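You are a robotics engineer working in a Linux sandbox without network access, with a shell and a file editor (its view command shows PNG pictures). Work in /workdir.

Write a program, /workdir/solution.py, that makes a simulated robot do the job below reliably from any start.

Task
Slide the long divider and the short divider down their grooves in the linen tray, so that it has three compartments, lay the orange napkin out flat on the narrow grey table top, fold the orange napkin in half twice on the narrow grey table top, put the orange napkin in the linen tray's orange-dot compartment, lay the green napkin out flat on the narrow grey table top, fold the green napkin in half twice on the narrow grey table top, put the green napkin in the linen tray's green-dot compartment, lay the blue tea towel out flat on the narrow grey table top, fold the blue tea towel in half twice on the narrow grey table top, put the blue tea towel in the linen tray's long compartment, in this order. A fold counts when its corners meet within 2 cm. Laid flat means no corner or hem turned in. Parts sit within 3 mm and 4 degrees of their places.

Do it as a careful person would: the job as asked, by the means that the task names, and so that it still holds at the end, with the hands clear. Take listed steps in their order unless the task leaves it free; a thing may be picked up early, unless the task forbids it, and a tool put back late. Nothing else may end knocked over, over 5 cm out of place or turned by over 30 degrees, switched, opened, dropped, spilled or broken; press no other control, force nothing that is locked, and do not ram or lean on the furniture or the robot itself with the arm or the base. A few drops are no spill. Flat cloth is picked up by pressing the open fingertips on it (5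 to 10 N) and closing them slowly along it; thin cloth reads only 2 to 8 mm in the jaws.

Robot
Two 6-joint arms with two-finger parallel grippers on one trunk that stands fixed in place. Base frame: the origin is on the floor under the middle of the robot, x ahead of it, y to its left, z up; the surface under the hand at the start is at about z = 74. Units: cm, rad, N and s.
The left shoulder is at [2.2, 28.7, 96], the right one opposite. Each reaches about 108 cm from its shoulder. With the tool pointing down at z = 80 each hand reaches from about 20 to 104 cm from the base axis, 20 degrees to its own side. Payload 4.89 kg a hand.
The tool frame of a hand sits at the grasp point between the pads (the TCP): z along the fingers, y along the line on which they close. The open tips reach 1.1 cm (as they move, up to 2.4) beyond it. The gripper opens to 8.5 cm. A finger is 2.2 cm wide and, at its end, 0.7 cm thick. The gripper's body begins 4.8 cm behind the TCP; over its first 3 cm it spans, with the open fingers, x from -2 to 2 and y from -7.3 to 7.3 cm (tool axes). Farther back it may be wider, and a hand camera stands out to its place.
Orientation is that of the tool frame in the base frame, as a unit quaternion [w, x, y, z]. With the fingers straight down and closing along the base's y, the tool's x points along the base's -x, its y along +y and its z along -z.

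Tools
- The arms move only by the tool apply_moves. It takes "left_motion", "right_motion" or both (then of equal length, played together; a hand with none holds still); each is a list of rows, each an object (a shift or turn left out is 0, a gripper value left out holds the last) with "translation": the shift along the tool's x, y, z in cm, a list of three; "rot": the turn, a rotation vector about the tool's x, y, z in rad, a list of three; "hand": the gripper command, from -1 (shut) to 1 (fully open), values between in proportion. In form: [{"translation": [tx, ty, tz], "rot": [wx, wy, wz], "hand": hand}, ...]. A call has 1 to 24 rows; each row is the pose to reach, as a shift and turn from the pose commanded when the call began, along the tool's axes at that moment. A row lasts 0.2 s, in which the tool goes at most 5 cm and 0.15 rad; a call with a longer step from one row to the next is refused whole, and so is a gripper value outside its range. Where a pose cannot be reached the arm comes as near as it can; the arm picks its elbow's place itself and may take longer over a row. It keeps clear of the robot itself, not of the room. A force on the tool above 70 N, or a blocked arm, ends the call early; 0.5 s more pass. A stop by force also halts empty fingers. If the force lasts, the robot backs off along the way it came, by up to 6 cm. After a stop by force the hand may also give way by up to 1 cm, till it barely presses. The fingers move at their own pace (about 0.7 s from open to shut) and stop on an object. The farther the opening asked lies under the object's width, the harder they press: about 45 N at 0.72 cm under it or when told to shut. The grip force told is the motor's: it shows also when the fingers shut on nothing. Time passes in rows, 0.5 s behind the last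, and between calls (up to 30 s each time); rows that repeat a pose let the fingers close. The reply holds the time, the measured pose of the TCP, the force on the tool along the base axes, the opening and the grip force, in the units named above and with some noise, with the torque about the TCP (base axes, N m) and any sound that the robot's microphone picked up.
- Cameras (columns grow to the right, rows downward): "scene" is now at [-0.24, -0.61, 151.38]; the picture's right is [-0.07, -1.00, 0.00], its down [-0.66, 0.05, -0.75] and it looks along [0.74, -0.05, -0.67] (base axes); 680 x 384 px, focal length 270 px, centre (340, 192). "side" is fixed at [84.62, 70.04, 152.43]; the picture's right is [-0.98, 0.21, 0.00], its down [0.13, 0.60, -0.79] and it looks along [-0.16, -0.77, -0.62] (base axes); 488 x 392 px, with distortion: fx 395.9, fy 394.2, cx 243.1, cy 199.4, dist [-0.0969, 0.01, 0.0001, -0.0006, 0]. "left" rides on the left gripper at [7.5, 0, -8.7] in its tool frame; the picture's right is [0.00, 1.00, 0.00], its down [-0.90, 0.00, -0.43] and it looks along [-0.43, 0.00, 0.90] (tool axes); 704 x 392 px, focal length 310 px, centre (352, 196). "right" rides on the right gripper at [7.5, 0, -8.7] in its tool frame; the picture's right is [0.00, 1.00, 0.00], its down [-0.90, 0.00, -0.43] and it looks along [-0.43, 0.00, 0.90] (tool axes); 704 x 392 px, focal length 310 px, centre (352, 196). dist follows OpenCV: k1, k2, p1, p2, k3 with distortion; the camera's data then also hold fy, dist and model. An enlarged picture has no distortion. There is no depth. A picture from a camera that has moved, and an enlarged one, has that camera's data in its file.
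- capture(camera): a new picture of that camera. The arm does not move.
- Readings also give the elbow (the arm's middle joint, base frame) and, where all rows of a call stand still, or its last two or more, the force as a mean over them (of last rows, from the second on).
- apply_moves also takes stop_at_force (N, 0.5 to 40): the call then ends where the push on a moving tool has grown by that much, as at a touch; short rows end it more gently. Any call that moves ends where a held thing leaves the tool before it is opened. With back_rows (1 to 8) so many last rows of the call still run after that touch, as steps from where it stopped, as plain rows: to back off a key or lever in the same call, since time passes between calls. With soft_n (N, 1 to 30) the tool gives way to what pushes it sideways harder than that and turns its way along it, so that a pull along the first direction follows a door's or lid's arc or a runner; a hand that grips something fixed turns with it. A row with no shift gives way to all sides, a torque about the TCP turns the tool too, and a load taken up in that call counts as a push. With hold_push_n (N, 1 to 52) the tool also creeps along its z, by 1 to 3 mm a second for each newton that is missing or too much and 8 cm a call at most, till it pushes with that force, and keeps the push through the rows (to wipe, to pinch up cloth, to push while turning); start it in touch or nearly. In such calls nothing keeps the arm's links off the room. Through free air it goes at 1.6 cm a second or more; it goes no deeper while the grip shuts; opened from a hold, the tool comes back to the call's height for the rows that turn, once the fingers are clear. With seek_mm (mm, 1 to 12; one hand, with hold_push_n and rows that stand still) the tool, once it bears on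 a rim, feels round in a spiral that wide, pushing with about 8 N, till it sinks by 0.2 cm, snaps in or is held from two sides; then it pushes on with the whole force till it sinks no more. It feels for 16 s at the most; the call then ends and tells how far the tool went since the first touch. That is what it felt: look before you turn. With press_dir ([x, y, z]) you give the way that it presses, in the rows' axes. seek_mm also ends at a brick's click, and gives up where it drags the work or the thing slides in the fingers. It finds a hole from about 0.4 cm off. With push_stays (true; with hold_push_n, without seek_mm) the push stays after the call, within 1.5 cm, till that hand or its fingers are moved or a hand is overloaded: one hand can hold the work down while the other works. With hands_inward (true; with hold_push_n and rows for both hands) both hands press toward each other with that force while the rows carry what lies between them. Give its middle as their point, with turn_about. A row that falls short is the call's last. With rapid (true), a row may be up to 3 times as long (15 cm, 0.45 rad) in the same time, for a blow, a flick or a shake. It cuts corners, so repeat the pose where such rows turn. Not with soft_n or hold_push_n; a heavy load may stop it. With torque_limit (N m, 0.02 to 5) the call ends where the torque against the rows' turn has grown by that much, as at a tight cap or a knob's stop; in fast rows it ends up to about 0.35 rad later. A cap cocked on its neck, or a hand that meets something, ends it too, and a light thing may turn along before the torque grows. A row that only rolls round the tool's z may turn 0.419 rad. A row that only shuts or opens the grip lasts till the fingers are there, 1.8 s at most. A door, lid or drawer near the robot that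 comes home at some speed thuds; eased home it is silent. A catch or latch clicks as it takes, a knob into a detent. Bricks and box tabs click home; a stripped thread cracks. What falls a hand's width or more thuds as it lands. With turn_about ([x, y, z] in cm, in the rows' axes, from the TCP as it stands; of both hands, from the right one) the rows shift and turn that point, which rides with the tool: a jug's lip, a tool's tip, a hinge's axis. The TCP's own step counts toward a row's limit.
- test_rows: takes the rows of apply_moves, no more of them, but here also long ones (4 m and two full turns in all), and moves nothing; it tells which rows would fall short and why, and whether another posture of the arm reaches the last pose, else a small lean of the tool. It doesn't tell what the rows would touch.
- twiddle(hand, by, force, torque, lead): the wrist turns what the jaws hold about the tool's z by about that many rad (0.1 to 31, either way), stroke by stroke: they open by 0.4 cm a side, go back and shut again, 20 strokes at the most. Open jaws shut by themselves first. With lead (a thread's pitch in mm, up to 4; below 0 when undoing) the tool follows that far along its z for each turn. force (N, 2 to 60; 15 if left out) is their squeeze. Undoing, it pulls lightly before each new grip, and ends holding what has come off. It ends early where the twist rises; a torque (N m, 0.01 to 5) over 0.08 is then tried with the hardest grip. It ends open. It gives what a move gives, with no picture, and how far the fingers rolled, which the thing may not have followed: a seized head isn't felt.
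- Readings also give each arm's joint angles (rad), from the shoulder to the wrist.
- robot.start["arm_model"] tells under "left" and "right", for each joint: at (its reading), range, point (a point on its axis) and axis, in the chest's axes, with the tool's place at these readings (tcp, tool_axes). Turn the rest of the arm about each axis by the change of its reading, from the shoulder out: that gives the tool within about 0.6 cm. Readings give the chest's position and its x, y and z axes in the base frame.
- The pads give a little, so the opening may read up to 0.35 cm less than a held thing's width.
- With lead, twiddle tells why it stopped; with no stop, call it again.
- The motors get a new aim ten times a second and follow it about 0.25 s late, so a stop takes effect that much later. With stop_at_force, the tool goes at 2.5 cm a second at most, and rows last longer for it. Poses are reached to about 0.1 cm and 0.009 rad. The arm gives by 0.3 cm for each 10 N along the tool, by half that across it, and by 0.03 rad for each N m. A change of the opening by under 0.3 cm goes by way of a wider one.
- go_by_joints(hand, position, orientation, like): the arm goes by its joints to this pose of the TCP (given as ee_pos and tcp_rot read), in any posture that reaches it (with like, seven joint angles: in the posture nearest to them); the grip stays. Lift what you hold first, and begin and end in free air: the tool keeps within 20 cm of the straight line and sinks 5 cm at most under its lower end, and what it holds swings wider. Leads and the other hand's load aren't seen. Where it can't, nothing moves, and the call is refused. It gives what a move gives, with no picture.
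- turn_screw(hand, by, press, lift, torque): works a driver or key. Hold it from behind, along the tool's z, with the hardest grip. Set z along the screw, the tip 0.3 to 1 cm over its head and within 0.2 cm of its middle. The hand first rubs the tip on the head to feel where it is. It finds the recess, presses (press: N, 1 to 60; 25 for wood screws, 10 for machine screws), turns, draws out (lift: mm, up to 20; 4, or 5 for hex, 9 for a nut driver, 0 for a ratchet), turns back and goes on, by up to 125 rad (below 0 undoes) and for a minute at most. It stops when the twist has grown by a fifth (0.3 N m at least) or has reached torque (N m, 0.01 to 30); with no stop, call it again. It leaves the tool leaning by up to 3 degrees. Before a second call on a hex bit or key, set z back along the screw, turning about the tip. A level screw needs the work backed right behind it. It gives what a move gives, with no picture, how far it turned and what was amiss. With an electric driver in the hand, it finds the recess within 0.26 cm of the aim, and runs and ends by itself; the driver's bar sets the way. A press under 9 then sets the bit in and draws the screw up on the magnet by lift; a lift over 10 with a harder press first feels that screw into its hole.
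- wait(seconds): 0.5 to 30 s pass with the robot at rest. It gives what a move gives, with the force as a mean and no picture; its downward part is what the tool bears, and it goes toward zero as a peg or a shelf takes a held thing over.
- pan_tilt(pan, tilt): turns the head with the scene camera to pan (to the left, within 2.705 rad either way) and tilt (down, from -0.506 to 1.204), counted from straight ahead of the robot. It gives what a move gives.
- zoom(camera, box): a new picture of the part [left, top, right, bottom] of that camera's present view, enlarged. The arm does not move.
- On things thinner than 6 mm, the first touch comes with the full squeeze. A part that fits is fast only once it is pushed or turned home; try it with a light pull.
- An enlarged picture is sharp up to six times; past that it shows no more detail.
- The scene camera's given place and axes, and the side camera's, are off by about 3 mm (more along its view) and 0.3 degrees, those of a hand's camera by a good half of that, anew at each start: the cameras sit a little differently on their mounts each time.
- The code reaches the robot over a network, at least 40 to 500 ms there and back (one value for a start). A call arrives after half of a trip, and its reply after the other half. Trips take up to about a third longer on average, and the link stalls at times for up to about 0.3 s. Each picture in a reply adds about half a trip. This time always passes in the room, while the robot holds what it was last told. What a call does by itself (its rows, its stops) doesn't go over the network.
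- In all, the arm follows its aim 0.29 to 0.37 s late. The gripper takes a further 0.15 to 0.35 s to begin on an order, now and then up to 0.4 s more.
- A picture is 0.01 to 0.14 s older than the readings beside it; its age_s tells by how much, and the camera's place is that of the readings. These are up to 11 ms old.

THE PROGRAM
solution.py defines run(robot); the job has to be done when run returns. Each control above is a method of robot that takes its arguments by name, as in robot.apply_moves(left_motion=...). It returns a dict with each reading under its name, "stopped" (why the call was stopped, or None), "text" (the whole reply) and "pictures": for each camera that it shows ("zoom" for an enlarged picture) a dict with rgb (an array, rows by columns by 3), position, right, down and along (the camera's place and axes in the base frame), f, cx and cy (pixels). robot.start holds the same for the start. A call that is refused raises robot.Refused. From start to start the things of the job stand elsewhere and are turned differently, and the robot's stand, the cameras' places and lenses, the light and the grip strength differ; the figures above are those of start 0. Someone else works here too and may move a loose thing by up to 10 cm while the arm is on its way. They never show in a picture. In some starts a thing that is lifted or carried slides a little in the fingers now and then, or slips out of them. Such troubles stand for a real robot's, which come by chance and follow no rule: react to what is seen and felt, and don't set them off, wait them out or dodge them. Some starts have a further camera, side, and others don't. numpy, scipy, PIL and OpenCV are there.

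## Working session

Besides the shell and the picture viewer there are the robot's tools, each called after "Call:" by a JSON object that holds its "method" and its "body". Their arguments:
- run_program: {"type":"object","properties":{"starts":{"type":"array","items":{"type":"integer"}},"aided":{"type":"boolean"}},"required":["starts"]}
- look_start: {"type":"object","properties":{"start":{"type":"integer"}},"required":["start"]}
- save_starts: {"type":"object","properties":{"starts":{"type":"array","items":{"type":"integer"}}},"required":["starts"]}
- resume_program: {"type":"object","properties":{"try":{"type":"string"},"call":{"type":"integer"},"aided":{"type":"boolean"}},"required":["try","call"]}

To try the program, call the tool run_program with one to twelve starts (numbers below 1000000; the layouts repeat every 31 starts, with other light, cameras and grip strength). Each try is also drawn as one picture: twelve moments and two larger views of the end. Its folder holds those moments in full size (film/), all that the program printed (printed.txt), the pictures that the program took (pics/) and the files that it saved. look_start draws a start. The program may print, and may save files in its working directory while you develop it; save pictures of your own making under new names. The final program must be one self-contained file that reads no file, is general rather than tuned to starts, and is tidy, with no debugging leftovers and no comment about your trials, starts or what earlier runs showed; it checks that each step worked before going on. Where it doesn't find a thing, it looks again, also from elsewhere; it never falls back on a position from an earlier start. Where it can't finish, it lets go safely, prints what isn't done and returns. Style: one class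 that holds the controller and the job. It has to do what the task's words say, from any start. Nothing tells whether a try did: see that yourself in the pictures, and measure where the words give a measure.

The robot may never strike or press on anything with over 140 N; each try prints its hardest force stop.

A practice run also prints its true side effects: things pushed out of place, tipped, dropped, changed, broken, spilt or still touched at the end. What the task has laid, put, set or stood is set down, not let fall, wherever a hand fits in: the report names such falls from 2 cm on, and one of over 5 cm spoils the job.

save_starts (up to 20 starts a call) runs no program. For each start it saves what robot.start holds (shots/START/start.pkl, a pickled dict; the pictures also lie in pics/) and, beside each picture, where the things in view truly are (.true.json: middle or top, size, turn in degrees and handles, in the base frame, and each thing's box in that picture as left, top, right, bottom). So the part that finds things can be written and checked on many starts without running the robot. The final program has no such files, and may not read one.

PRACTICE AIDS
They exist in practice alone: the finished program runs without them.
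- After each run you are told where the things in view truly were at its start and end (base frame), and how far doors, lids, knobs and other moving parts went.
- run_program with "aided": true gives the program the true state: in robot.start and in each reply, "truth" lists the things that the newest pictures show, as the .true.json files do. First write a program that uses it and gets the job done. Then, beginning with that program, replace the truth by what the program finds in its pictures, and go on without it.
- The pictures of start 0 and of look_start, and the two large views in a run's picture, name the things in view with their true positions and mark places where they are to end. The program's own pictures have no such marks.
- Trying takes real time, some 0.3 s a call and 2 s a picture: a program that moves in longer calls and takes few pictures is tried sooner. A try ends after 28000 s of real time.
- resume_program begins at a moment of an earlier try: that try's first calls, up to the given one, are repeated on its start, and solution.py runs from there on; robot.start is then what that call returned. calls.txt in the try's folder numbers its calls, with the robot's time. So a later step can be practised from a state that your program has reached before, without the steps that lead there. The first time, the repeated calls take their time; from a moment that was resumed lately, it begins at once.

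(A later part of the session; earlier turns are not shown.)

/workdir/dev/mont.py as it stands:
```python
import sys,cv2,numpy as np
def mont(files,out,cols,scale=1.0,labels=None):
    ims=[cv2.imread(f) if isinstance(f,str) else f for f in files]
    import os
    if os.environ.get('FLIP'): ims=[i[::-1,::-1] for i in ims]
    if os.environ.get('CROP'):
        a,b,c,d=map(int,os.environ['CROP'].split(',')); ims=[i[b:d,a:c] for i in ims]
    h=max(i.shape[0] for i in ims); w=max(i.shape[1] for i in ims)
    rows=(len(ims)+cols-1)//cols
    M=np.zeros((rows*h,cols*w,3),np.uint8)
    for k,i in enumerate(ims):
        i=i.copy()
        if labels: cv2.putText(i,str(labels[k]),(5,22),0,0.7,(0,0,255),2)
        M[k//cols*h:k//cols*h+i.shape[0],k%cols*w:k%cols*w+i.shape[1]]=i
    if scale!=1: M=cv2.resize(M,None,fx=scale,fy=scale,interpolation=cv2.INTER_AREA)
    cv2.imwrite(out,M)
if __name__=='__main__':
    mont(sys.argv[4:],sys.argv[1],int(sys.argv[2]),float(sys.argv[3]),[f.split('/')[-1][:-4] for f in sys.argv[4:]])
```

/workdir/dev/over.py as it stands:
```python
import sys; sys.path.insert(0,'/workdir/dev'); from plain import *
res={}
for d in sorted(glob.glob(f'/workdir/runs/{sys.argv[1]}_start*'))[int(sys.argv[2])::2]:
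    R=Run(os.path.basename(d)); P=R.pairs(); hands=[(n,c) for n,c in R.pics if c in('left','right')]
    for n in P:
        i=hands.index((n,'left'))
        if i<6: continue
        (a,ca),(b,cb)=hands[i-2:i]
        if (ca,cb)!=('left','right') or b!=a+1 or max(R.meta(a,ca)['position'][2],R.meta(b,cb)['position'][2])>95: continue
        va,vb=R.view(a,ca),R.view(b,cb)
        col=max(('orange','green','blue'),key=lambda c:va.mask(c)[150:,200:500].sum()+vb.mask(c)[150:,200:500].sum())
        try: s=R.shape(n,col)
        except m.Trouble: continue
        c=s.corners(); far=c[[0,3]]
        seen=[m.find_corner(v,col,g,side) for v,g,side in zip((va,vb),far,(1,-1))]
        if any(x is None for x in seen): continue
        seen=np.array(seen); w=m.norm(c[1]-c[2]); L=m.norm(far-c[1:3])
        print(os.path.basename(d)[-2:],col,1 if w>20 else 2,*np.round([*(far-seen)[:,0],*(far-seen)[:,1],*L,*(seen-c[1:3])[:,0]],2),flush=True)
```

View /tmp/ends.png

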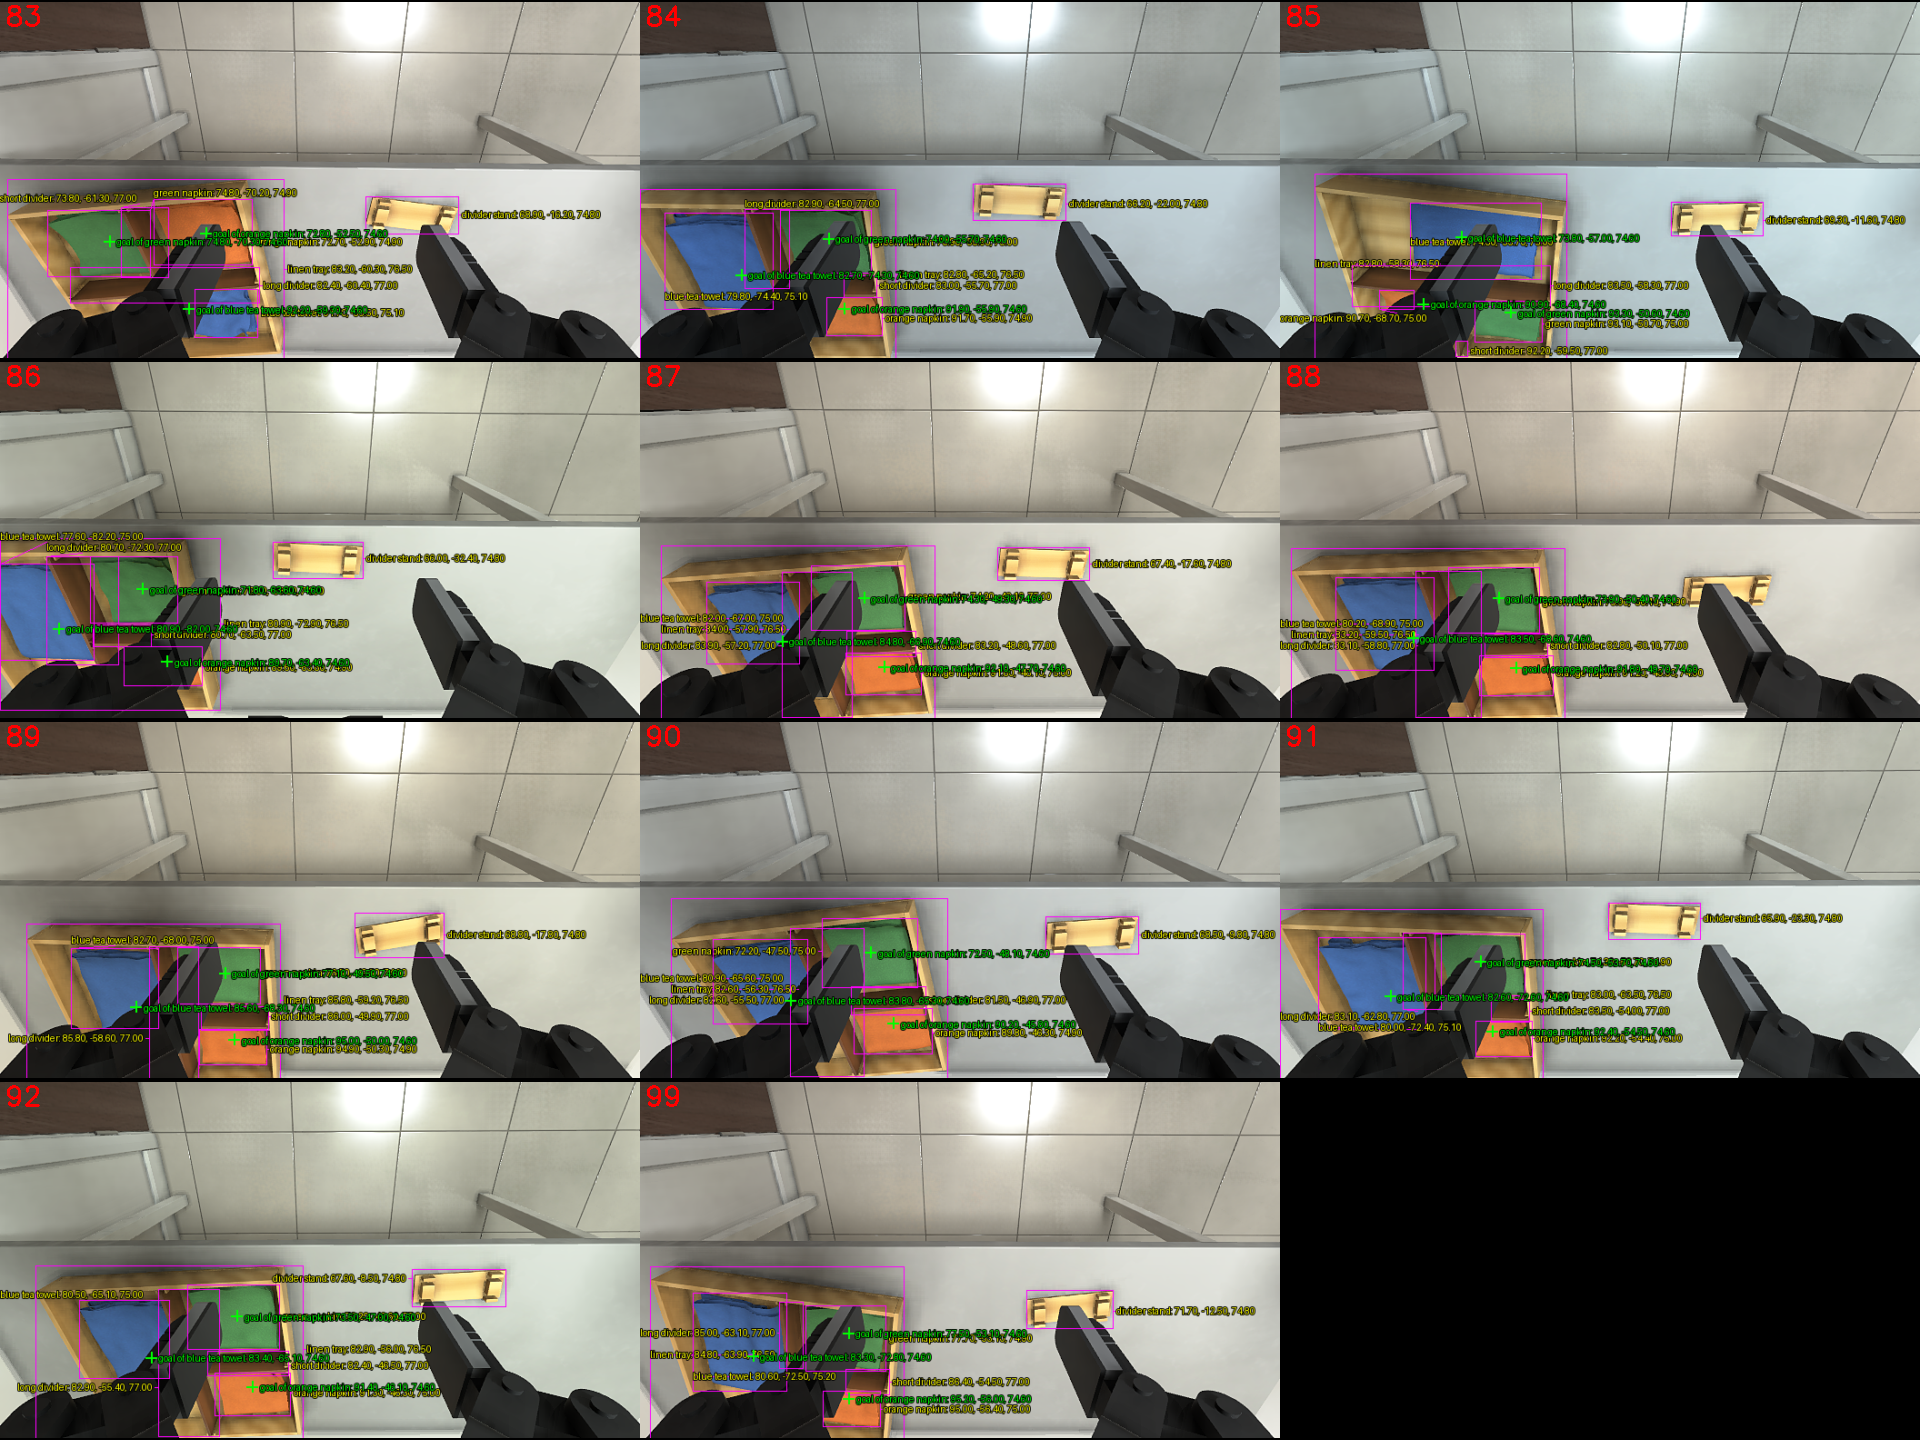

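```bash
cd /workdir && cat src/d_cloth.py
```

```text
    # ------------------------------------------------------------ handling cloth

    def view_cloth(self, cloth, y):
        """The shape of a cloth that lies near this y."""
        y = np.clip(y, -25, 15)
        self.travel(OPEN, **{hand: self.viewpoint(hand, (79, y + 13 * SIDE[hand]), 47, 0, 0.4) for hand in HANDS})
        return Shape([self.look(hand) for hand in HANDS], cloth.colour, self.open_table())

    def pinch(self, grasps):
        """Presses the open fingers down at these poses and closes them along the cloth."""
        low = {hand: shifted(grasp, dz=0.8 - tip_rise(PINCH_GAP)) for hand, grasp in grasps.items()}
        self.travel(PINCH_GAP, **{hand: shifted(near, dz=2.5) for hand, near in low.items()})
        self.play(self.plan({hand: [near] for hand, near in low.items()}, 10))
        if self.play({hand: ([near] * 6, [PINCH_GAP] * 5 + [0]) for hand, near in low.items()}, hold_push_n=7):
            self.set_gap(0, *grasps)

    def slide(self, spots, places, z=TABLE_Z + 0.8, gap=0.0, still=None):
        """Presses finger tips on spots of a flat thing, given in its frame, and takes it through places.
        If one hand is to stay still, it holds the thing back, and the other wipes lightly over it."""
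        places = np.array(places)
        steps = np.diff(places, axis=0)
        run = np.concatenate([[0], np.cumsum(norm(steps[:, :2]) + 14 * abs(steps[:, 2]) + 0.01)])
        marks = np.linspace(0, run[-1], int(run[-1] / 1.1) + 3)
        path = np.stack([np.interp(marks, run, column) for column in places.T], -1)
        turns = path[:, 2] - path[[0, -1], 2].mean()
        for lean in (0, 0.25, 0.35):
            routes = {hand: within_reach(hand, [
                pose(placed(path[0] if hand == still else place, spot), z - tip_rise(gap), turn - 0.4 * SIDE[hand],
                     (0, -lean * SIDE[hand]))
                for place, turn in zip(path, turns)]) for hand, spot in spots.items()}
            if len(routes) == 1 or arm_clearance(routes["left"], routes["right"], 0).min() > 2:
                break
        self.travel(gap, **{hand: route[0] for hand, route in routes.items()})
        for piece in np.array_split(np.arange(1, len(path)), len(path) // 21 + 1):
            rows = [piece[0] - 1] * 3 + list(piece)
            stopped = self.play({hand: (shifted(route[rows], dz=self.where(hand)[2] - route[0, 2]), [None] * len(rows))
                                 for hand, route in routes.items()}, hold_push_n=3 if still else 7)
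            if stopped:
                raise Trouble(stopped)

    def move_heap(self, hand, shape, goal):
        """Picks up a cloth by its middle and puts it down in a heap."""
        middle = shape.leading_point((1, 0), 99)
        grasp = within_reach(hand, pose(middle, self.floor_at(middle), arm_bearing(hand, middle)))
        put = pose(goal, TABLE_Z + 3, arm_bearing(hand, np.array(goal)))
        self.travel(6, **{hand: shifted(grasp, dz=6)})
        self.feel(hand, shifted(grasp, dz=-1), 5)
        self.grip(hand)
        self.move(**{hand: [shifted(grasp, dz=28), shifted(put, dz=25), put]})
        self.set_gap(6, hand)

    def bring_forward(self, cloth, corners, y):
        """Slides a cloth till the edge between its second and third corners juts out over the
        table's front. Returns its corners then: far left, near left, near right, far right."""
        sides = norm(corners[[0, 3]] - corners[1:3])
        for _ in range(3):
            near = corners[1:3]
            width, length = norm(near[0] - near[1]), sides.mean()
            if width > 20:
                centre, turn = 5.0, bearing(near[0] - near[1]) - np.pi / 2
                spots = {hand: (0, SIDE[hand] * (width / 2 - 2.2)) for hand in HANDS}
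            else:
                turn = bearing((corners[[0, 3]] - near).sum(0))
                if length > 25:
                    centre, reach = length / 2, 0.33 * length
                    fore = "left" if turn < -0.7 or (turn < 0.7 and y < 0) else "right"
                    spots = {fore: (-reach, 0), OTHER[fore]: (reach, 0)}
                else:
                    centre, spots = 5.0, {"right": (0, 0)}
                    self.step_aside("left")
            places = [np.append(near.mean(0) + centre * heading(turn), wrap(turn)), (HEM_X + centre, y, 0)]
            if abs(wrap(turn)) > 0.7:
                places.insert(1, (max(HEM_X + 0.6 + np.hypot(width, length) / 2, places[1][0]), y, 0))
            self.slide(spots, places)
            corners = self.view_cloth(cloth, y).corners(0.0)
            unseen = sides - norm(corners[[0, 3]] - corners[1:3])
            corners[1:3, 0] -= np.clip(unseen, 0, 1.2) * (corners[1:3, 0] < TABLE_FRONT - 0.3)
            if np.all(abs(corners[1:3, 0] - HEM_X + 0.3) < 1.0):
                return corners
            if unseen.min() > 5:
                break
        raise Trouble(f"the {cloth.name} does not come to the table's edge")

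    def grip_edge(self, ys, thickness, toe=0.12, least=0.0):
        """Scoops up what juts out over the table's front at these ys; it has to read at least so
        much in the jaws. Returns the hands' poses."""
        def scoop(hand, x, z, gap):
            normal = heading(HEM_PITCH)
            x, z = np.array([x, z]) + normal * gap / 2 + normal[::-1] * [1, -1] * tip_rise(gap)
            return hem_pose(hand, (x, ys[hand]), z, HEM_PITCH, toe=toe)

        wide, low = 7.0, TABLE_Z - 2.8
        gaps, heights = np.linspace(wide, 0, 11), np.linspace(low, TABLE_Z + 0.3 + thickness / 2, 11)
        self.travel(wide, **{hand: scoop(hand, HEM_X - 1.6, low, wide) for hand in ys})
        self.move(speed=12, **{hand: [scoop(hand, GRIP_X, low, wide)] for hand in ys})
        self.play({hand: ([scoop(hand, GRIP_X, z, gap) for z, gap in zip(heights, gaps)], list(gaps)) for hand in ys})
        self.grip(*ys)
        if set(ys) - set(self.holding()) or min(map(self.gap, ys)) < least:
            self.move(speed=8, **{hand: [(scoop(hand, GRIP_X, TABLE_Z, wide), wide)] for hand in ys})
            self.move(speed=12, **{hand: [scoop(hand, HEM_X - 1.6, TABLE_Z - 1, wide)] for hand in ys})
            raise Trouble("the edge is not in the fingers")
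        return {hand: self.where(hand) for hand in ys}

    def grip_hem(self, corners, thickness):
        """Grips both ends of the edge that juts out over the table's front. Returns the hands' poses."""
        return self.grip_edge({hand: corner[1] - HEM_INSET * SIDE[hand] for hand, corner in zip(HANDS, corners[1:3])},
                              thickness)

    def let_go(self, depth, thickness):
        """Lets go of a hem with both hands, and smooths down the ends that stood in the jaws."""
        routes = {}
        for hand in HANDS:
            held = self.where(hand)
            onward = heading(held[3] + np.pi / 2)
            onward *= np.sign(onward @ [1, 0.8 * SIDE[hand]]) * min(depth + 1.9, max(TABLE_BACK - 5 - held[0], 0))
            over = shifted(held, *onward, TABLE_Z + thickness + 0.7 - held[2])
            routes[hand] = [over, shifted(over, dz=-0.75), shifted(over, dz=2)]
        self.set_gap(3, *HANDS)
        self.play(self.plan(routes, 5))

    # ------------------------------------------------------------ laying out flat

    def spread(self, routes, cloth, y):
        """Pinches a cloth with both hands, lifts it, stretches it and lays it out. Returns the
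        direction in which it was drawn."""
        self.pinch({hand: route[0] for hand, route in routes.items()})
        if len(self.holding()) == 2:
            self.play(self.plan({hand: route[1:2] for hand, route in routes.items()}, 15))
        if len(self.holding()) < 2:
            self.play(self.plan({hand: [shifted(route[0], dz=1)] for hand, route in routes.items()}, 15))
            self.set_gap(PINCH_GAP, *HANDS)
            raise Trouble(f"the {cloth.name} is not in both hands")
        self.play(self.plan({hand: route[2:] for hand, route in routes.items()}, 24))
        self.stretch(max(np.hypot(*cloth.size) - (self.where("left") - self.where("right"))[1], 0.2), 2.5)
        return self.lay(cloth, y)

    def stretch(self, most, force):
        """Moves the hands apart by so much at most, till a cloth between them pulls with this force."""
        if len(self.holding()) == 2:
            self.play(self.plan({hand: [shifted(self.where(hand), dy=SIDE[hand] * most / 2)] for hand in HANDS}, 2.2),
                      stop_at_force=force)

    def hanging_length(self, cloth):
        hands = [self.where(hand) for hand in self.holding()]
        return hanging_length(self.look_ahead(), cloth.colour, hands) or min(cloth.size)

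    def lay(self, cloth, y, length=None):
        """Draws a cloth that hangs between the hands over the table's front edge till it lies on
        the table, and lets go. Returns the direction in which it was drawn."""
        hung = {hand: self.where(hand) for hand in HANDS}
        if self.tugging:
            self.stretch(6, 7)
        if len(self.holding()) < 2:
            return self.trail(cloth, y)
        slack, margin = (0.0, 3.0) if length else (0.5, 3.6)
        half = (hung["left"][1] - hung["right"][1] - slack) / 2
        length = length or self.hanging_length(cloth)
        reach = min(farthest_x(hand, y + SIDE[hand] * half, 98) for hand in HANDS)
        end = min(TABLE_FRONT + margin + length, TABLE_BACK - 6, reach)
        path = [(TABLE_FRONT - 9, hung["left"][2] - TABLE_Z - 2), (TABLE_FRONT - 9, max(length - 10, 8)),
                (TABLE_FRONT + 0.4 * length, 0.25 * length), (end - 4, 3.2), (end, 1.5)]
        if self.play(self.plan({hand: [pose((x, y + SIDE[hand] * half), TABLE_Z + z, start[3], start[4:])
                                       for x, z in path] for hand, start in hung.items()}, 20)):
            return self.trail(cloth, y)
        self.let_go(2.3, 0.15)
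        return 0.0

    def trail(self, cloth, y):
        """Lays down a cloth that hangs from one hand, drawing it out across the table. Returns the direction."""
        if not self.holding():
            raise Trouble(f"the {cloth.name} is not in the fingers")
        hand = self.holding()[0]
        other, now, way, top = OTHER[hand], self.where(hand), SIDE[hand] * 1.05, 0.95 * np.hypot(*cloth.size)
        yaw = handy_yaw(hand, (TABLE_FRONT, y), 0)
        self.set_gap(PINCH_GAP, other)
        raised = shifted(now, dx=max(TABLE_FRONT + 7 - now[0], 0), dz=max(TABLE_Z + top - now[2], 0))
        self.play(self.plan({hand: [raised], other: [shifted(self.where(other), dy=10 * SIDE[other], dz=10)]}, 24))
        self.step_aside(other)
        self.move(**{hand: [pose((TABLE_FRONT + 8, y), TABLE_Z + top, yaw)]})
        if not self.holding():
            raise Trouble(f"the {cloth.name} has left the fingers")
        length = self.hanging_length(cloth)
        start = np.array([TABLE_FRONT + 8, y - 0.47 * length * np.sin(way)])
        path = [(-2, top), (-2, min(length + 2, top)), (length / 2, 0.45 * length), (length - 2, 3.2),
                (length + 2, 1.5)]
        self.move(speed=20, **{hand: [pose(start + run * heading(way), TABLE_Z + z, yaw) for run, z in path]})
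        self.set_gap(5, hand)
        return way

    def relay(self, cloth, shape, corners, y):
        """Lays a cloth out anew by the hem that faces the robot, gripped beside any dog-ears. Returns the direction."""
        ears = shape.gaps(corners[1:3])
        corners = self.bring_forward(cloth, corners, y)
        corners[1:3, 1] -= 1.2 * ears * (ears > 1.2) * [1, -1]
        grasps = self.grip_hem(corners, 0.1)
        path = [(GRIP_X + 0.5, 3, 0.8), (TABLE_FRONT + 7, 14, 0), (TABLE_FRONT + 7, 0.95 * np.hypot(*cloth.size), 0)]
        self.play(self.plan({hand: [hem_pose(hand, (x, grasp[1] - 0.1 * SIDE[hand]), TABLE_Z + z, pitch)
                                    for x, z, pitch in path] for hand, grasp in grasps.items()}, 20))
        return self.lay(cloth, y, min(cloth.size) - GRIP_X + HEM_X)

    def lift_by(self, cloth, point, y):
        """Lifts a cloth with one hand and lays it out. Returns the direction."""
        hand = max(HANDS, key=lambda hand: (point[0] < farthest_x(hand, point[1], 100), SIDE[hand] * (point[1] - y)))
        self.step_aside(OTHER[hand])
        self.pinch({hand: within_reach(hand, pose(point, TABLE_Z, arm_bearing(hand, point)))})
        return self.trail(cloth, y)

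    def lift_anew(self, cloth, shape, way, y, firmly):
        """Lifts a cloth that was last drawn out in this way by the best hold in reach, and lays it
        out. To hold it firmly, both fingers of a hand go on the cloth. Returns the direction."""
        holds, size = shape.holds(cloth.size, way), shape.box()[1]
        if shape.area > 0.8 * np.prod(cloth.size) and size[0] > size[1] + 6:
            holds = [hold for hold in holds if abs(unit(hold.spots[0].xy - hold.spots[1].xy)[0]) > 0.9]
        for hold in holds:
            if hold.inward is not None and abs(wrap(hold.inward)) < 0.7 and not firmly:
                return self.relay(cloth, shape, shape.corners(hold.inward), y)
            routes = lifting_routes([spot._replace(on_hem=spot.on_hem and not firmly) for spot in hold.spots], cloth, y)
            if routes:
                return self.spread(routes, cloth, y)
        return self.lift_by(cloth, shape.leading_point((1, 0), 99), y)

    def draw_in(self, shape):
        """Slides a cloth that hangs over the table's front on to the table."""
        start = shape.leading_point((1, 0))
        hand = "left" if start[1] > 0 else "right"
        shift = min(TABLE_FRONT + 7 - shape.outline[:, 0].min(), TABLE_BACK - 2 - shape.outline[:, 0].max())
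        self.step_aside(OTHER[hand])
        self.slide({hand: (0, 0)}, [(*start, 0), (start[0] + shift, start[1], 0)])

    def wipe_flat(self, cloth, shape, corners):
        """Wipes outward over a cloth's curled corners while the other hand holds it. Returns whether there were any."""
        spread_out = shape.area > 0.88 * np.prod(cloth.size)
        curled = [k for k, gap in enumerate(shape.gaps(corners))
                  if (0.85 if spread_out else 1.15) < gap < 2.8 and (spread_out or k in (1, 2))]
        for k in curled:
            corner, outward = corners[k], unit(unit(corners[k] - corners[[k - 1, k - 3]]).sum(0))
            hand = "left" if outward[1] > 0 else "right"
            with self.forgiving():
                self.slide({hand: (0, 0), OTHER[hand]: -18 * outward},
                           [(*corner - 6 * outward, 0), (*corner + 0.8 * outward, 0)], still=OTHER[hand])
        return bool(curled)

    def flatten(self, cloth, at, y):
        """Lifts a cloth that lies near y = `at` and lays it out at y, again and again till it lies
        flat with a long hem toward the robot."""
        way, missed, drawn_in, wiped, areas, slack = None, False, False, False, [], 0.0
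        for count in range(40):
            shape = self.view_cloth(cloth, at)
            self.tugging = count > 14 and count % 3 > 0 and shape.area > 0.88 * np.prod(cloth.size)
            at, corners = shape.centre[1], shape.hem_corners(cloth.size)
            front, back = np.percentile(shape.outline[:, 0], (0, 100))
            if corners is not None and front > TABLE_FRONT and shape.is_neat(cloth.size, 0):
                if shape.is_neat(cloth.size, 0, slack):
                    return
                slack = min(slack + 0.05, 0.35)
            if self.readings["clock"] > TIME_LIMIT:
                break
            if not drawn_in and front < TABLE_FRONT - 0.2 and back < TABLE_BACK - 6:
                drawn_in = True
                with self.forgiving():
                    self.draw_in(shape)
                continue
            if not wiped and corners is not None and front > TABLE_FRONT and self.wipe_flat(cloth, shape, corners):
                wiped = True
                continue
            if not missed:
                areas.append(shape.area / np.prod(cloth.size))
            patience = 2 if max(areas) < 0.66 else 4 if corners is None else 8
            stalled = len(areas) > patience + 1 and max(areas[-patience:]) < 1.05 * max(areas[:-patience])
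            folded = areas[-1] < 0.56 and shape.area > 0.9 * np.prod(shape.box()[1])
            firmly, missed, drawn_in, wiped = missed, True, False, False
            with self.forgiving():
                if stalled or folded:
                    rays = shape.outline - shape.centre
                    tip = rays[(norm(rays) - 0.5 * rays @ heading(way or 0.0) * (-1 if folded else 1)).argmax()]
                    way, areas = self.lift_by(cloth, shape.leading_point(tip, 2.0), y), []
                elif corners is not None and (areas[-1] > 0.88 or not firmly):
                    way = self.relay(cloth, shape, corners, y)
                else:
                    way = self.lift_anew(cloth, shape, way, y, firmly)
                missed, at = False, y
        raise Trouble(f"the {cloth.name} does not come flat")

    # ------------------------------------------------------------ folding

    def fold(self, cloth, corners, y):
        """Folds a cloth in half at this y: a flat one along its length, a folded one across."""
        width, length = norm(corners[1] - corners[2]), norm(corners[[0, 3]] - corners[1:3]).mean()
        if width > length + 6 and length < 20:
            corners, width, length = np.roll(corners, 1 if y < 0 else -1, 0), length, width
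        thickness, short = (0.1, 0.75) if width > 20 else (0.25, 1.2)
        corners = self.bring_forward(cloth, corners, y)
        near, far, grasps = corners[1:3], corners[[0, 3]], self.grip_hem(corners, thickness)
        tips = np.array([grasps[hand][:2] for hand in HANDS])
        depths, span = np.maximum(tips[:, 0] - near[:, 0], 1.2), tips[0, 1] - tips[1, 1]
        top = length / 2 - depths.mean()

        def toward(far, before, z):
            """Both hands' poses so many cm before where the held corners would lie on the far ones."""
            turn = np.clip(bearing(far[0] - far[1]) - np.pi / 2, -0.15, 0.15)
            return {hand: hem_pose(hand, placed([*far.mean(0), turn], (-depth - before, SIDE[hand] * span / 2)),
                                   TABLE_Z + z, 0.0, turn) for hand, depth in zip(HANDS, depths)}

        def aim(far):
            """The far corners as the hands' cameras see them now."""
            seen = [find_corner(self.look(hand), cloth.colour, corner, SIDE[hand]) for hand, corner in zip(HANDS, far)]
            return far if any(corner is None for corner in seen) else np.array(seen)

        # a far edge that is out of reach is first pulled nearer
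        reach = min(farthest_x(hand, tip[1], 90) for hand, tip in zip(HANDS, tips))
        pull = np.clip(far[:, 0].max() + 1 - reach, 0, far[:, 0].min() - length / 2 - TABLE_FRONT - 3)
        if pull < 1.5:
            path = [(0.4, 2.4, 0.85), (0.36 * top, 0.45 * top, 0.4)]
        else:
            path = [(-0.15 * pull, 1 + 0.15 * pull, 0.95), (-0.8 * pull, 1.5 + 0.52 * pull, 0.7),
                    (0.15 * top - 0.5 * pull, 0.65 * top, 0.3)]
            far = far - [pull, 0]
        self.move(speed=14, **{hand: [hem_pose(hand, tip + [run, 0], TABLE_Z + z, pitch) for run, z, pitch in path]
                               + [toward(far, top - 0.5, top - 0.8)[hand]] for hand, tip in zip(HANDS, tips)})
        far = aim(far)
        self.move(speed=14, **{hand: [toward(far, 0.7 * top, 0.7 * top + 0.3)[hand], toward(far, 3.5, 4.3)[hand]]
                               for hand in HANDS})
        far = aim(far)
        goals = toward(far, short, 1.3 + 2 * thickness)
        self.move(speed=8, **{hand: [goal] for hand, goal in goals.items()})
        if len(self.holding()) < 2:
            raise Trouble(f"a corner of the {cloth.name} has left the fingers")
        self.let_go(depths.mean(), 2 * thickness + 0.1)

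    # ------------------------------------------------------------ stowing

    def turn_round(self, corners):
        """Turns a twice folded cloth on the table, so that the edge with its corners faces the robot."""
        middle, radius = corners.mean(0), norm(corners[0] - corners[2]) / 2
        turned = (max(middle[0], TABLE_FRONT + radius + 2), middle[1], np.pi)
        self.step_aside("left")
        self.slide({"right": (0, 0)}, [(*middle, 0), turned], gap=8)
        self.play(self.plan({"right": [(shifted(self.where("right"), dz=5), OPEN)]}, 8))

    def stowing_route(self, cloth, length, toe):
        """The right hand's poses from where a folded cloth hangs over its compartment to where it lies in it."""
        turn = wrap(self.tray[2] + np.pi / 2 + 0.7, np.pi) - 0.7 if cloth is TOWEL else wrap(self.tray[2], np.pi / 2)
        place = np.append(placed(self.tray, cloth.compartment[:2]), turn)
        held = length - GRIP_X + HEM_X
        last = length / 2 - held + 1.5 - 3.0 * (cloth is TOWEL)
        drag = 4.5 * (cloth is TOWEL)
        path = [(held - 2.6 + drag, held + 8, 0.15), (held - 2.6 + drag, held + 2.5, 0.3),
                (held - 1.2 + drag, held + 1.2, 0.5), (held / 2 + drag, held / 2 + 1.8, 0.6),
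                (2.2 + drag, 4.2, 0.6), (0, 2.9, 0.52)]
        return np.array([hem_pose("right", placed(place, (last + run, 0)), TRAY_FLOOR_Z + z, pitch, turn, toe)
                         for run, z, pitch in path])

    def stow(self, cloth, corners, y):
        """Carries a twice folded cloth by its near edge to its compartment and lays it in."""
        length = norm(corners[[0, 3]] - corners[1:3]).mean()
        middle = self.bring_forward(cloth, corners, y)[1:3, 1].mean()
        self.step_aside("left")
        for toe in (0, 0.1, 0.2, 0.3):
            route = self.stowing_route(cloth, length, toe)
            if abs(route[0, 3] - np.pi / 2) < 0.9 or arm_at("right", route[3:]).stretch.max() < MAX_STRETCH:
                break
        self.grip_edge({"right": middle}, 0.6, toe, cloth.stack)
        path = [(0.3, 2.4, 0.9), (0.6 * length, 0.8 * length, 0.2), (0.7 * length, length + 7, 0.15)]
        self.move(speed=14, right=[hem_pose("right", (GRIP_X + run, middle), TABLE_Z + z, pitch, toe=toe)
                                   for run, z, pitch in path])
        self.check_tray(route[0], 0.6, cloth.colour)
        route = self.stowing_route(cloth, length, toe)
        self.move(speed=14, right=[route[0]])
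        self.move(speed=8, right=list(route[1:]))
        self.set_gap(1.8, "right")
        self.move(speed=10, right=[shifted(route[-1], *-back * route[-1, 4:], up) for back, up in ((3, 3), (4, 8))])

    def is_stowed(self, cloth):
        """Whether a cloth lies in its compartment, twice folded."""
        place = compose(self.tray, cloth.compartment)
        for turn in (0, np.pi / 2):
            view = self.look_at("right", place, 36, handy_yaw("right", place, place[2] + turn, np.pi), 0.17)
            middle = at_height(placed(place, rectangle(7, 7)), TRAY_FLOOR_Z)
            view.darkest = 0.6 * np.median(view.sample(view.value, view.project(middle)))
            with suppress(NotInSight):
                shape = Shape([view], cloth.colour, beyond(place, cloth.room, MAP) < 0.3, TRAY_FLOOR_Z + 0.8)
                if shape.is_rectangle(np.divide(cloth.size, 2), 1.6, 1.1, 0.87, 1.6):
                    return True
        return False

    def take_out(self, cloth, goal):
        """Takes a cloth out of the tray, or off its rim, and puts it on the table."""
        self.step_aside("left")
        view = self.look_at("right", self.tray, 44, arm_bearing("right", self.tray), 0.35)
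        self.hide_seated([view], DIVIDERS)
        shape = Shape([view], cloth.colour, beyond(self.tray, TRAY_SIZE, MAP) < 12, TRAY_FLOOR_Z + 1)
        shape.mask &= self.wall_distance(DIVIDERS, MAP) > 2.4
        self.move_heap("right", shape, goal)

    # ------------------------------------------------------------ a cloth from start to end

    def make_room(self, cloth):
        """Gets a cloth on to the open table, and the stand and the later cloths out of its way.
        Returns the cloth's y and the ys between which the table is free."""
        for _ in range(8):
            views = self.survey()
            right = placed(self.tray, rectangle(*TRAY_SIZE))[:, 1].max()
            stand = self.stand_on_table(views)
            if self.stand_home is None and stand is None:
                raise NotInSight("the stand is not in sight")
            self.stand_home = stand if self.stand_home is None else self.stand_home
            try:
                at = Shape(views, cloth.colour, self.open_table()).centre[1]
            except NotInSight:
                at = right
            spare = MAP[beyond(compose(self.tray, TOWEL.compartment), TOWEL.room, MAP) < -3.5]
            if at < right + 2 or views[1].share(cloth.colour, at_height(spare, TRAY_FLOOR_Z + 1)) > 0.1:
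                self.take_out(cloth, (88, right + 20))
                continue
            if stand is not None:
                heap = self.touching_cloth(stand, STAND_SIZE, views)
                if heap:
                    self.move_back("right", heap)
                else:
                    self.move_stand(stand, compose(self.tray, TOWEL.compartment))
                continue
            left = self.table_left
            for later in CLOTHS[CLOTHS.index(cloth) + 1:][::-1]:
                heap = Shape(views, later.colour, self.open_table())
                parking = np.add(later.parking, (0, self.table_left))
                left = min(left, heap.outline[:, 1].min())
                if heap.outline[:, 1].min() < right + WORK_WIDTH and norm(heap.centre - parking) > 9:
                    self.move_heap("left", heap, parking)
                    break
            else:
                return at, right, left
        raise Trouble("the table does not come clear")

    def neat_corners(self, cloth, folds, y, slack=0.5):
        """The corners of a cloth that is to lie near this y, neatly folded so many times."""
        shape = self.view_cloth(cloth, y)
        if not shape.is_neat(cloth.size, folds, slack):
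            raise Trouble(f"the {cloth.name} does not lie neatly")
        return shape.corners()

    def while_neat(self, step, cloth, folds, at, y, slack=0.5):
        """Does a step at y with a cloth that lies near y = `at`, folded so many times; anew if the
        step fails but leaves the cloth as neat as it was."""
        for _ in range(3):
            corners = self.neat_corners(cloth, folds, at, slack)
            with self.forgiving():
                return step(cloth, corners, y)
            at = (at + y) / 2
        raise Trouble(f"the {cloth.name} cannot be taken up")

    def put_away(self, cloth):
        """Lays a cloth out flat, folds it twice and stows it."""
        at, right, left = self.make_room(cloth)
        first = (right + left) / 2
        second = max(left - 25, self.stand_home[1] + 19) if cloth is TOWEL else min(left - 18, 0)
        self.command("pan_tilt", pan=float(np.arctan2(first, TABLE_FRONT + 8)), tilt=0.72)
        self.flatten(cloth, at, first)
        self.while_neat(self.fold, cloth, 0, first, first)
        self.while_neat(self.fold, cloth, 1, first, second)
        self.turn_round(self.neat_corners(cloth, 2, second))
        if cloth is TOWEL:
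            self.return_stand()
        self.while_neat(self.stow, cloth, 2, second, second, slack=0.9)
        if not self.is_stowed(cloth):
            raise Trouble(f"the {cloth.name} does not lie folded in its compartment")


def run(robot):
    LinenJob(robot).run()
```

```bash
cd /workdir && head -12 dev/t.py; (python3 dev/over.py 036 0 > /tmp/o0.txt 2>&1 &) ; timeout 400 python3 dev/nearedge.py 036 orange,green,blue 2>&1 | tail -5; cp /tmp/a.png /tmp/near.png
```

```text
import sys; sys.path.insert(0,'/workdir/dev')
import fake,importlib.util,os,numpy as np,glob,time,cv2
sp=importlib.util.spec_from_file_location('sol','/workdir/solution.py'); m=importlib.util.module_from_spec(sp); sp.loader.exec_module(m)
os.makedirs('/tmp/fake',exist_ok=True); os.chdir('/tmp/fake')
from lib import pic
from mont import mont
np.set_printoptions(precision=2,suppress=True,linewidth=160)
def view(run,n):
    P=pic(glob.glob(f'/workdir/runs/{run}/p{n:03d}*.png')[0]); v=m.View(P,np.array(P['white'],np.float32),np.array(P['mount'])); v.hide_fingers(); v.P=P; return v
def tplace(v,name):
    t=v.P['truth'][name]; return np.array([*t['centre'][:2],np.radians(t['yaw'])])
def job(v):
```

View /tmp/near.png

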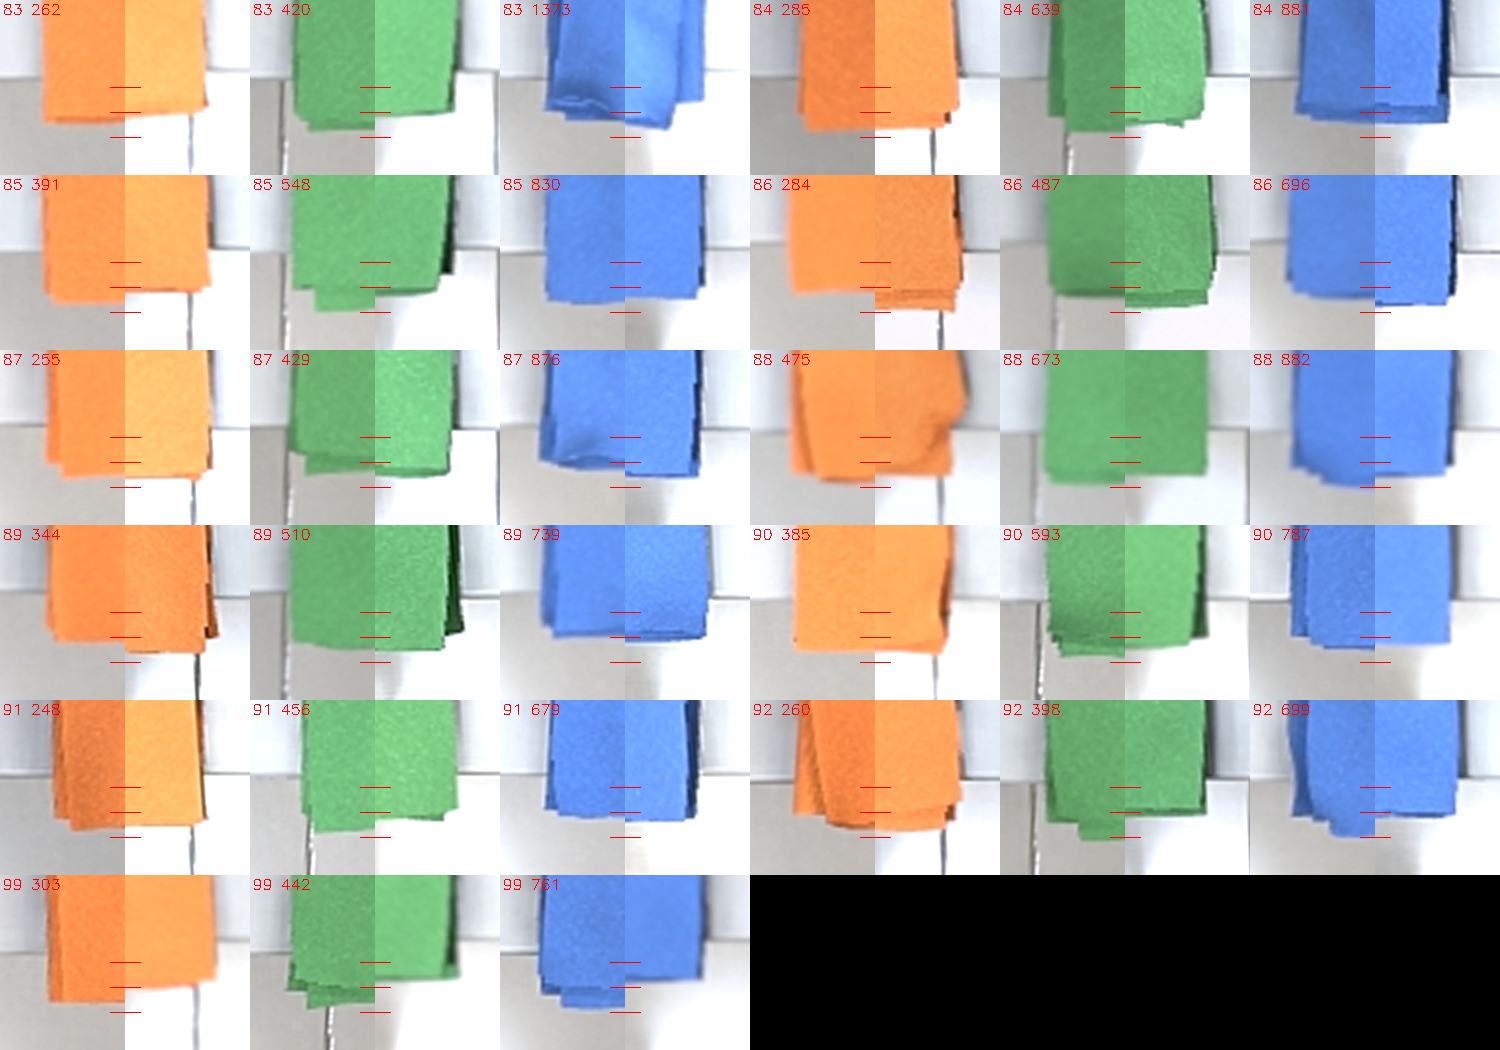

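```bash
cd /workdir && python3 dev/over.py 036 1 > /tmp/o1.txt 2>&1; cat /tmp/o0.txt /tmp/o1.txt | sort -k2,3 -k1,1
```

```text
83 blue 1 1.0 0.75 -0.0 0.0 14.69 13.83 13.65 13.06
84 blue 1 1.3 -0.2 0.05 -0.7 14.98 14.79 13.67 14.99
85 blue 1 0.8 1.1 0.2 -0.4 15.02 15.51 14.22 14.41
86 blue 1 0.3 1.1 -0.5 0.05 14.59 14.94 14.28 13.8
87 blue 1 0.3 0.8 -0.0 0.0 14.95 15.0 14.65 14.19
88 blue 1 -0.05 0.0 0.3 -0.1 15.01 14.75 15.05 14.75
89 blue 1 1.4 0.8 -0.1 -0.7 15.0 14.75 13.6 13.95
90 blue 1 0.7 0.3 0.5 -0.3 14.75 14.75 14.05 14.45
91 blue 1 1.0 1.0 0.4 0.1 14.8 15.05 13.79 14.05
92 blue 1 0.4 0.1 0.4 -0.4 14.75 14.95 14.35 14.85
99 blue 1 1.0 0.3 0.2 -0.35 15.01 14.58 14.0 14.28
83 blue 2 2.3 2.5 0.4 0.1 21.75 21.52 19.45 19.0
84 blue 2 0.5 -0.1 -0.1 -0.1 22.04 22.06 21.53 22.15
85 blue 2 1.2 0.9 0.4 -0.55 22.51 22.45 21.29 21.53
86 blue 2 1.1 1.1 0.1 0.2 22.25 22.0 21.15 20.9
87 blue 2 1.1 0.8 0.1 -0.15 22.41 21.98 21.28 21.16
88 blue 2 1.3 0.8 -0.0 -0.55 22.85 22.73 21.51 21.91
89 blue 2 1.2 0.8 0.55 -0.8 22.0 22.19 20.79 21.38
90 blue 2 1.5 0.7 -0.0 -0.2 22.65 22.12 21.12 21.4
91 blue 2 1.2 0.8 0.3 0.0 22.67 22.19 21.47 21.39
92 blue 2 1.0 0.75 0.5 -1.1 22.57 22.47 21.55 21.69
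99 blue 2 0.7 0.8 0.2 -0.4 21.75 21.75 21.05 20.95
83 green 1 0.1 -0.3 0.1 0.0 13.25 13.19 13.15 13.48
84 green 1 1.0 -0.2 -0.0 -0.5 13.75 13.75 12.75 13.94
85 green 1 0.1 0.0 0.2 -1.0 13.5 13.18 13.4 13.18
86 green 1 0.4 -0.1 -0.1 -0.05 13.52 13.04 13.1 13.14
87 green 1 0.25 0.1 0.3 -0.65 13.1 13.77 12.85 13.67
88 green 1 0.0 0.5 0.55 -0.2 13.75 13.5 13.75 13.0
89 green 1 1.1 -0.15 -0.1 -0.2 13.79 13.11 12.67 13.26
90 green 1 0.0 1.2 0.55 -0.1 13.86 13.89 13.85 12.66
91 green 1 0.9 1.5 0.2 -0.1 13.77 13.74 12.86 12.24
92 green 1 1.2 -0.2 -0.25 -0.2 13.86 13.5 12.64 13.7
99 green 1 -0.3 0.9 -0.0 0.05 12.82 13.32 13.12 12.4
83 green 2 0.3 0.4 0.4 -0.1 13.36 13.54 13.06 13.12
84 green 2 0.4 0.7 0.1 0.2 14.08 14.23 13.67 13.51
85 green 2 1.5 1.0 0.3 -0.6 13.99 13.5 12.49 12.5
86 green 2 1.15 2.0 0.15 -0.1 13.87 14.19 12.7 12.17
87 green 2 0.5 0.3 0.3 -0.2 14.0 13.75 13.5 13.45
88 green 2 0.3 1.0 0.5 -0.2 14.36 14.2 14.03 13.18
89 green 2 1.0 0.7 0.1 -0.5 14.0 13.5 13.0 12.8
90 green 2 0.85 1.0 0.4 -0.2 13.83 14.1 12.97 13.09
91 green 2 0.45 1.2 0.3 0.1 13.58 14.02 13.12 12.8
92 green 2 0.3 0.6 0.1 0.1 14.18 13.75 13.88 13.15
99 green 2 0.55 1.1 0.3 -0.2 13.81 13.79 13.24 12.66
83 orange 1 1.0 0.1 -0.2 -0.2 13.03 13.24 12.03 13.14
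84 orange 1 0.6 -0.3 0.2 -0.3 13.6 13.5 13.0 13.8
85 orange 1 1.6 0.1 -0.0 -0.8 14.24 13.8 12.62 13.68
86 orange 1 0.9 0.4 -0.3 0.0 13.73 13.52 12.8 13.12
87 orange 1 -0.15 -0.1 -0.1 0.0 13.52 13.27 13.66 13.37
88 orange 1 -0.1 0.2 0.2 -0.6 13.59 13.78 13.69 13.58
89 orange 1 0.7 0.6 -0.4 -0.8 13.57 13.57 12.84 12.97
90 orange 1 1.0 1.1 0.4 -0.1 13.75 14.0 12.75 12.9
91 orange 1 0.1 0.3 -0.0 0.0 13.78 13.32 13.68 13.02
92 orange 1 -0.3 -0.1 -0.0 0.0 13.5 12.75 13.8 12.85
99 orange 1 0.9 0.0 -0.3 -0.3 13.1 13.07 12.18 13.07
83 orange 2 0.5 -0.3 0.1 -0.45 13.07 13.32 12.56 13.61
84 orange 2 0.5 0.7 0.1 0.0 14.01 14.18 13.48 13.45
85 orange 2 1.5 0.3 0.1 -1.0 14.06 14.0 12.49 13.65
86 orange 2 1.1 0.5 -0.1 0.0 13.71 13.5 12.61 13.0
87 orange 2 0.4 0.8 0.1 -0.05 13.82 14.25 13.42 13.44
88 orange 2 0.4 1.1 0.75 0.2 14.15 14.15 13.72 13.02
89 orange 2 0.1 1.7 0.45 -0.2 13.95 14.5 13.75 12.66
90 orange 2 0.95 0.4 0.3 -0.1 13.94 13.81 12.98 13.41
91 orange 2 0.4 1.0 0.3 -0.1 13.87 14.15 13.46 13.13
92 orange 2 0.4 1.1 0.4 0.1 14.32 14.36 13.88 13.21
99 orange 2 0.8 1.5 -0.0 -0.2 13.59 13.82 12.74 12.23
```

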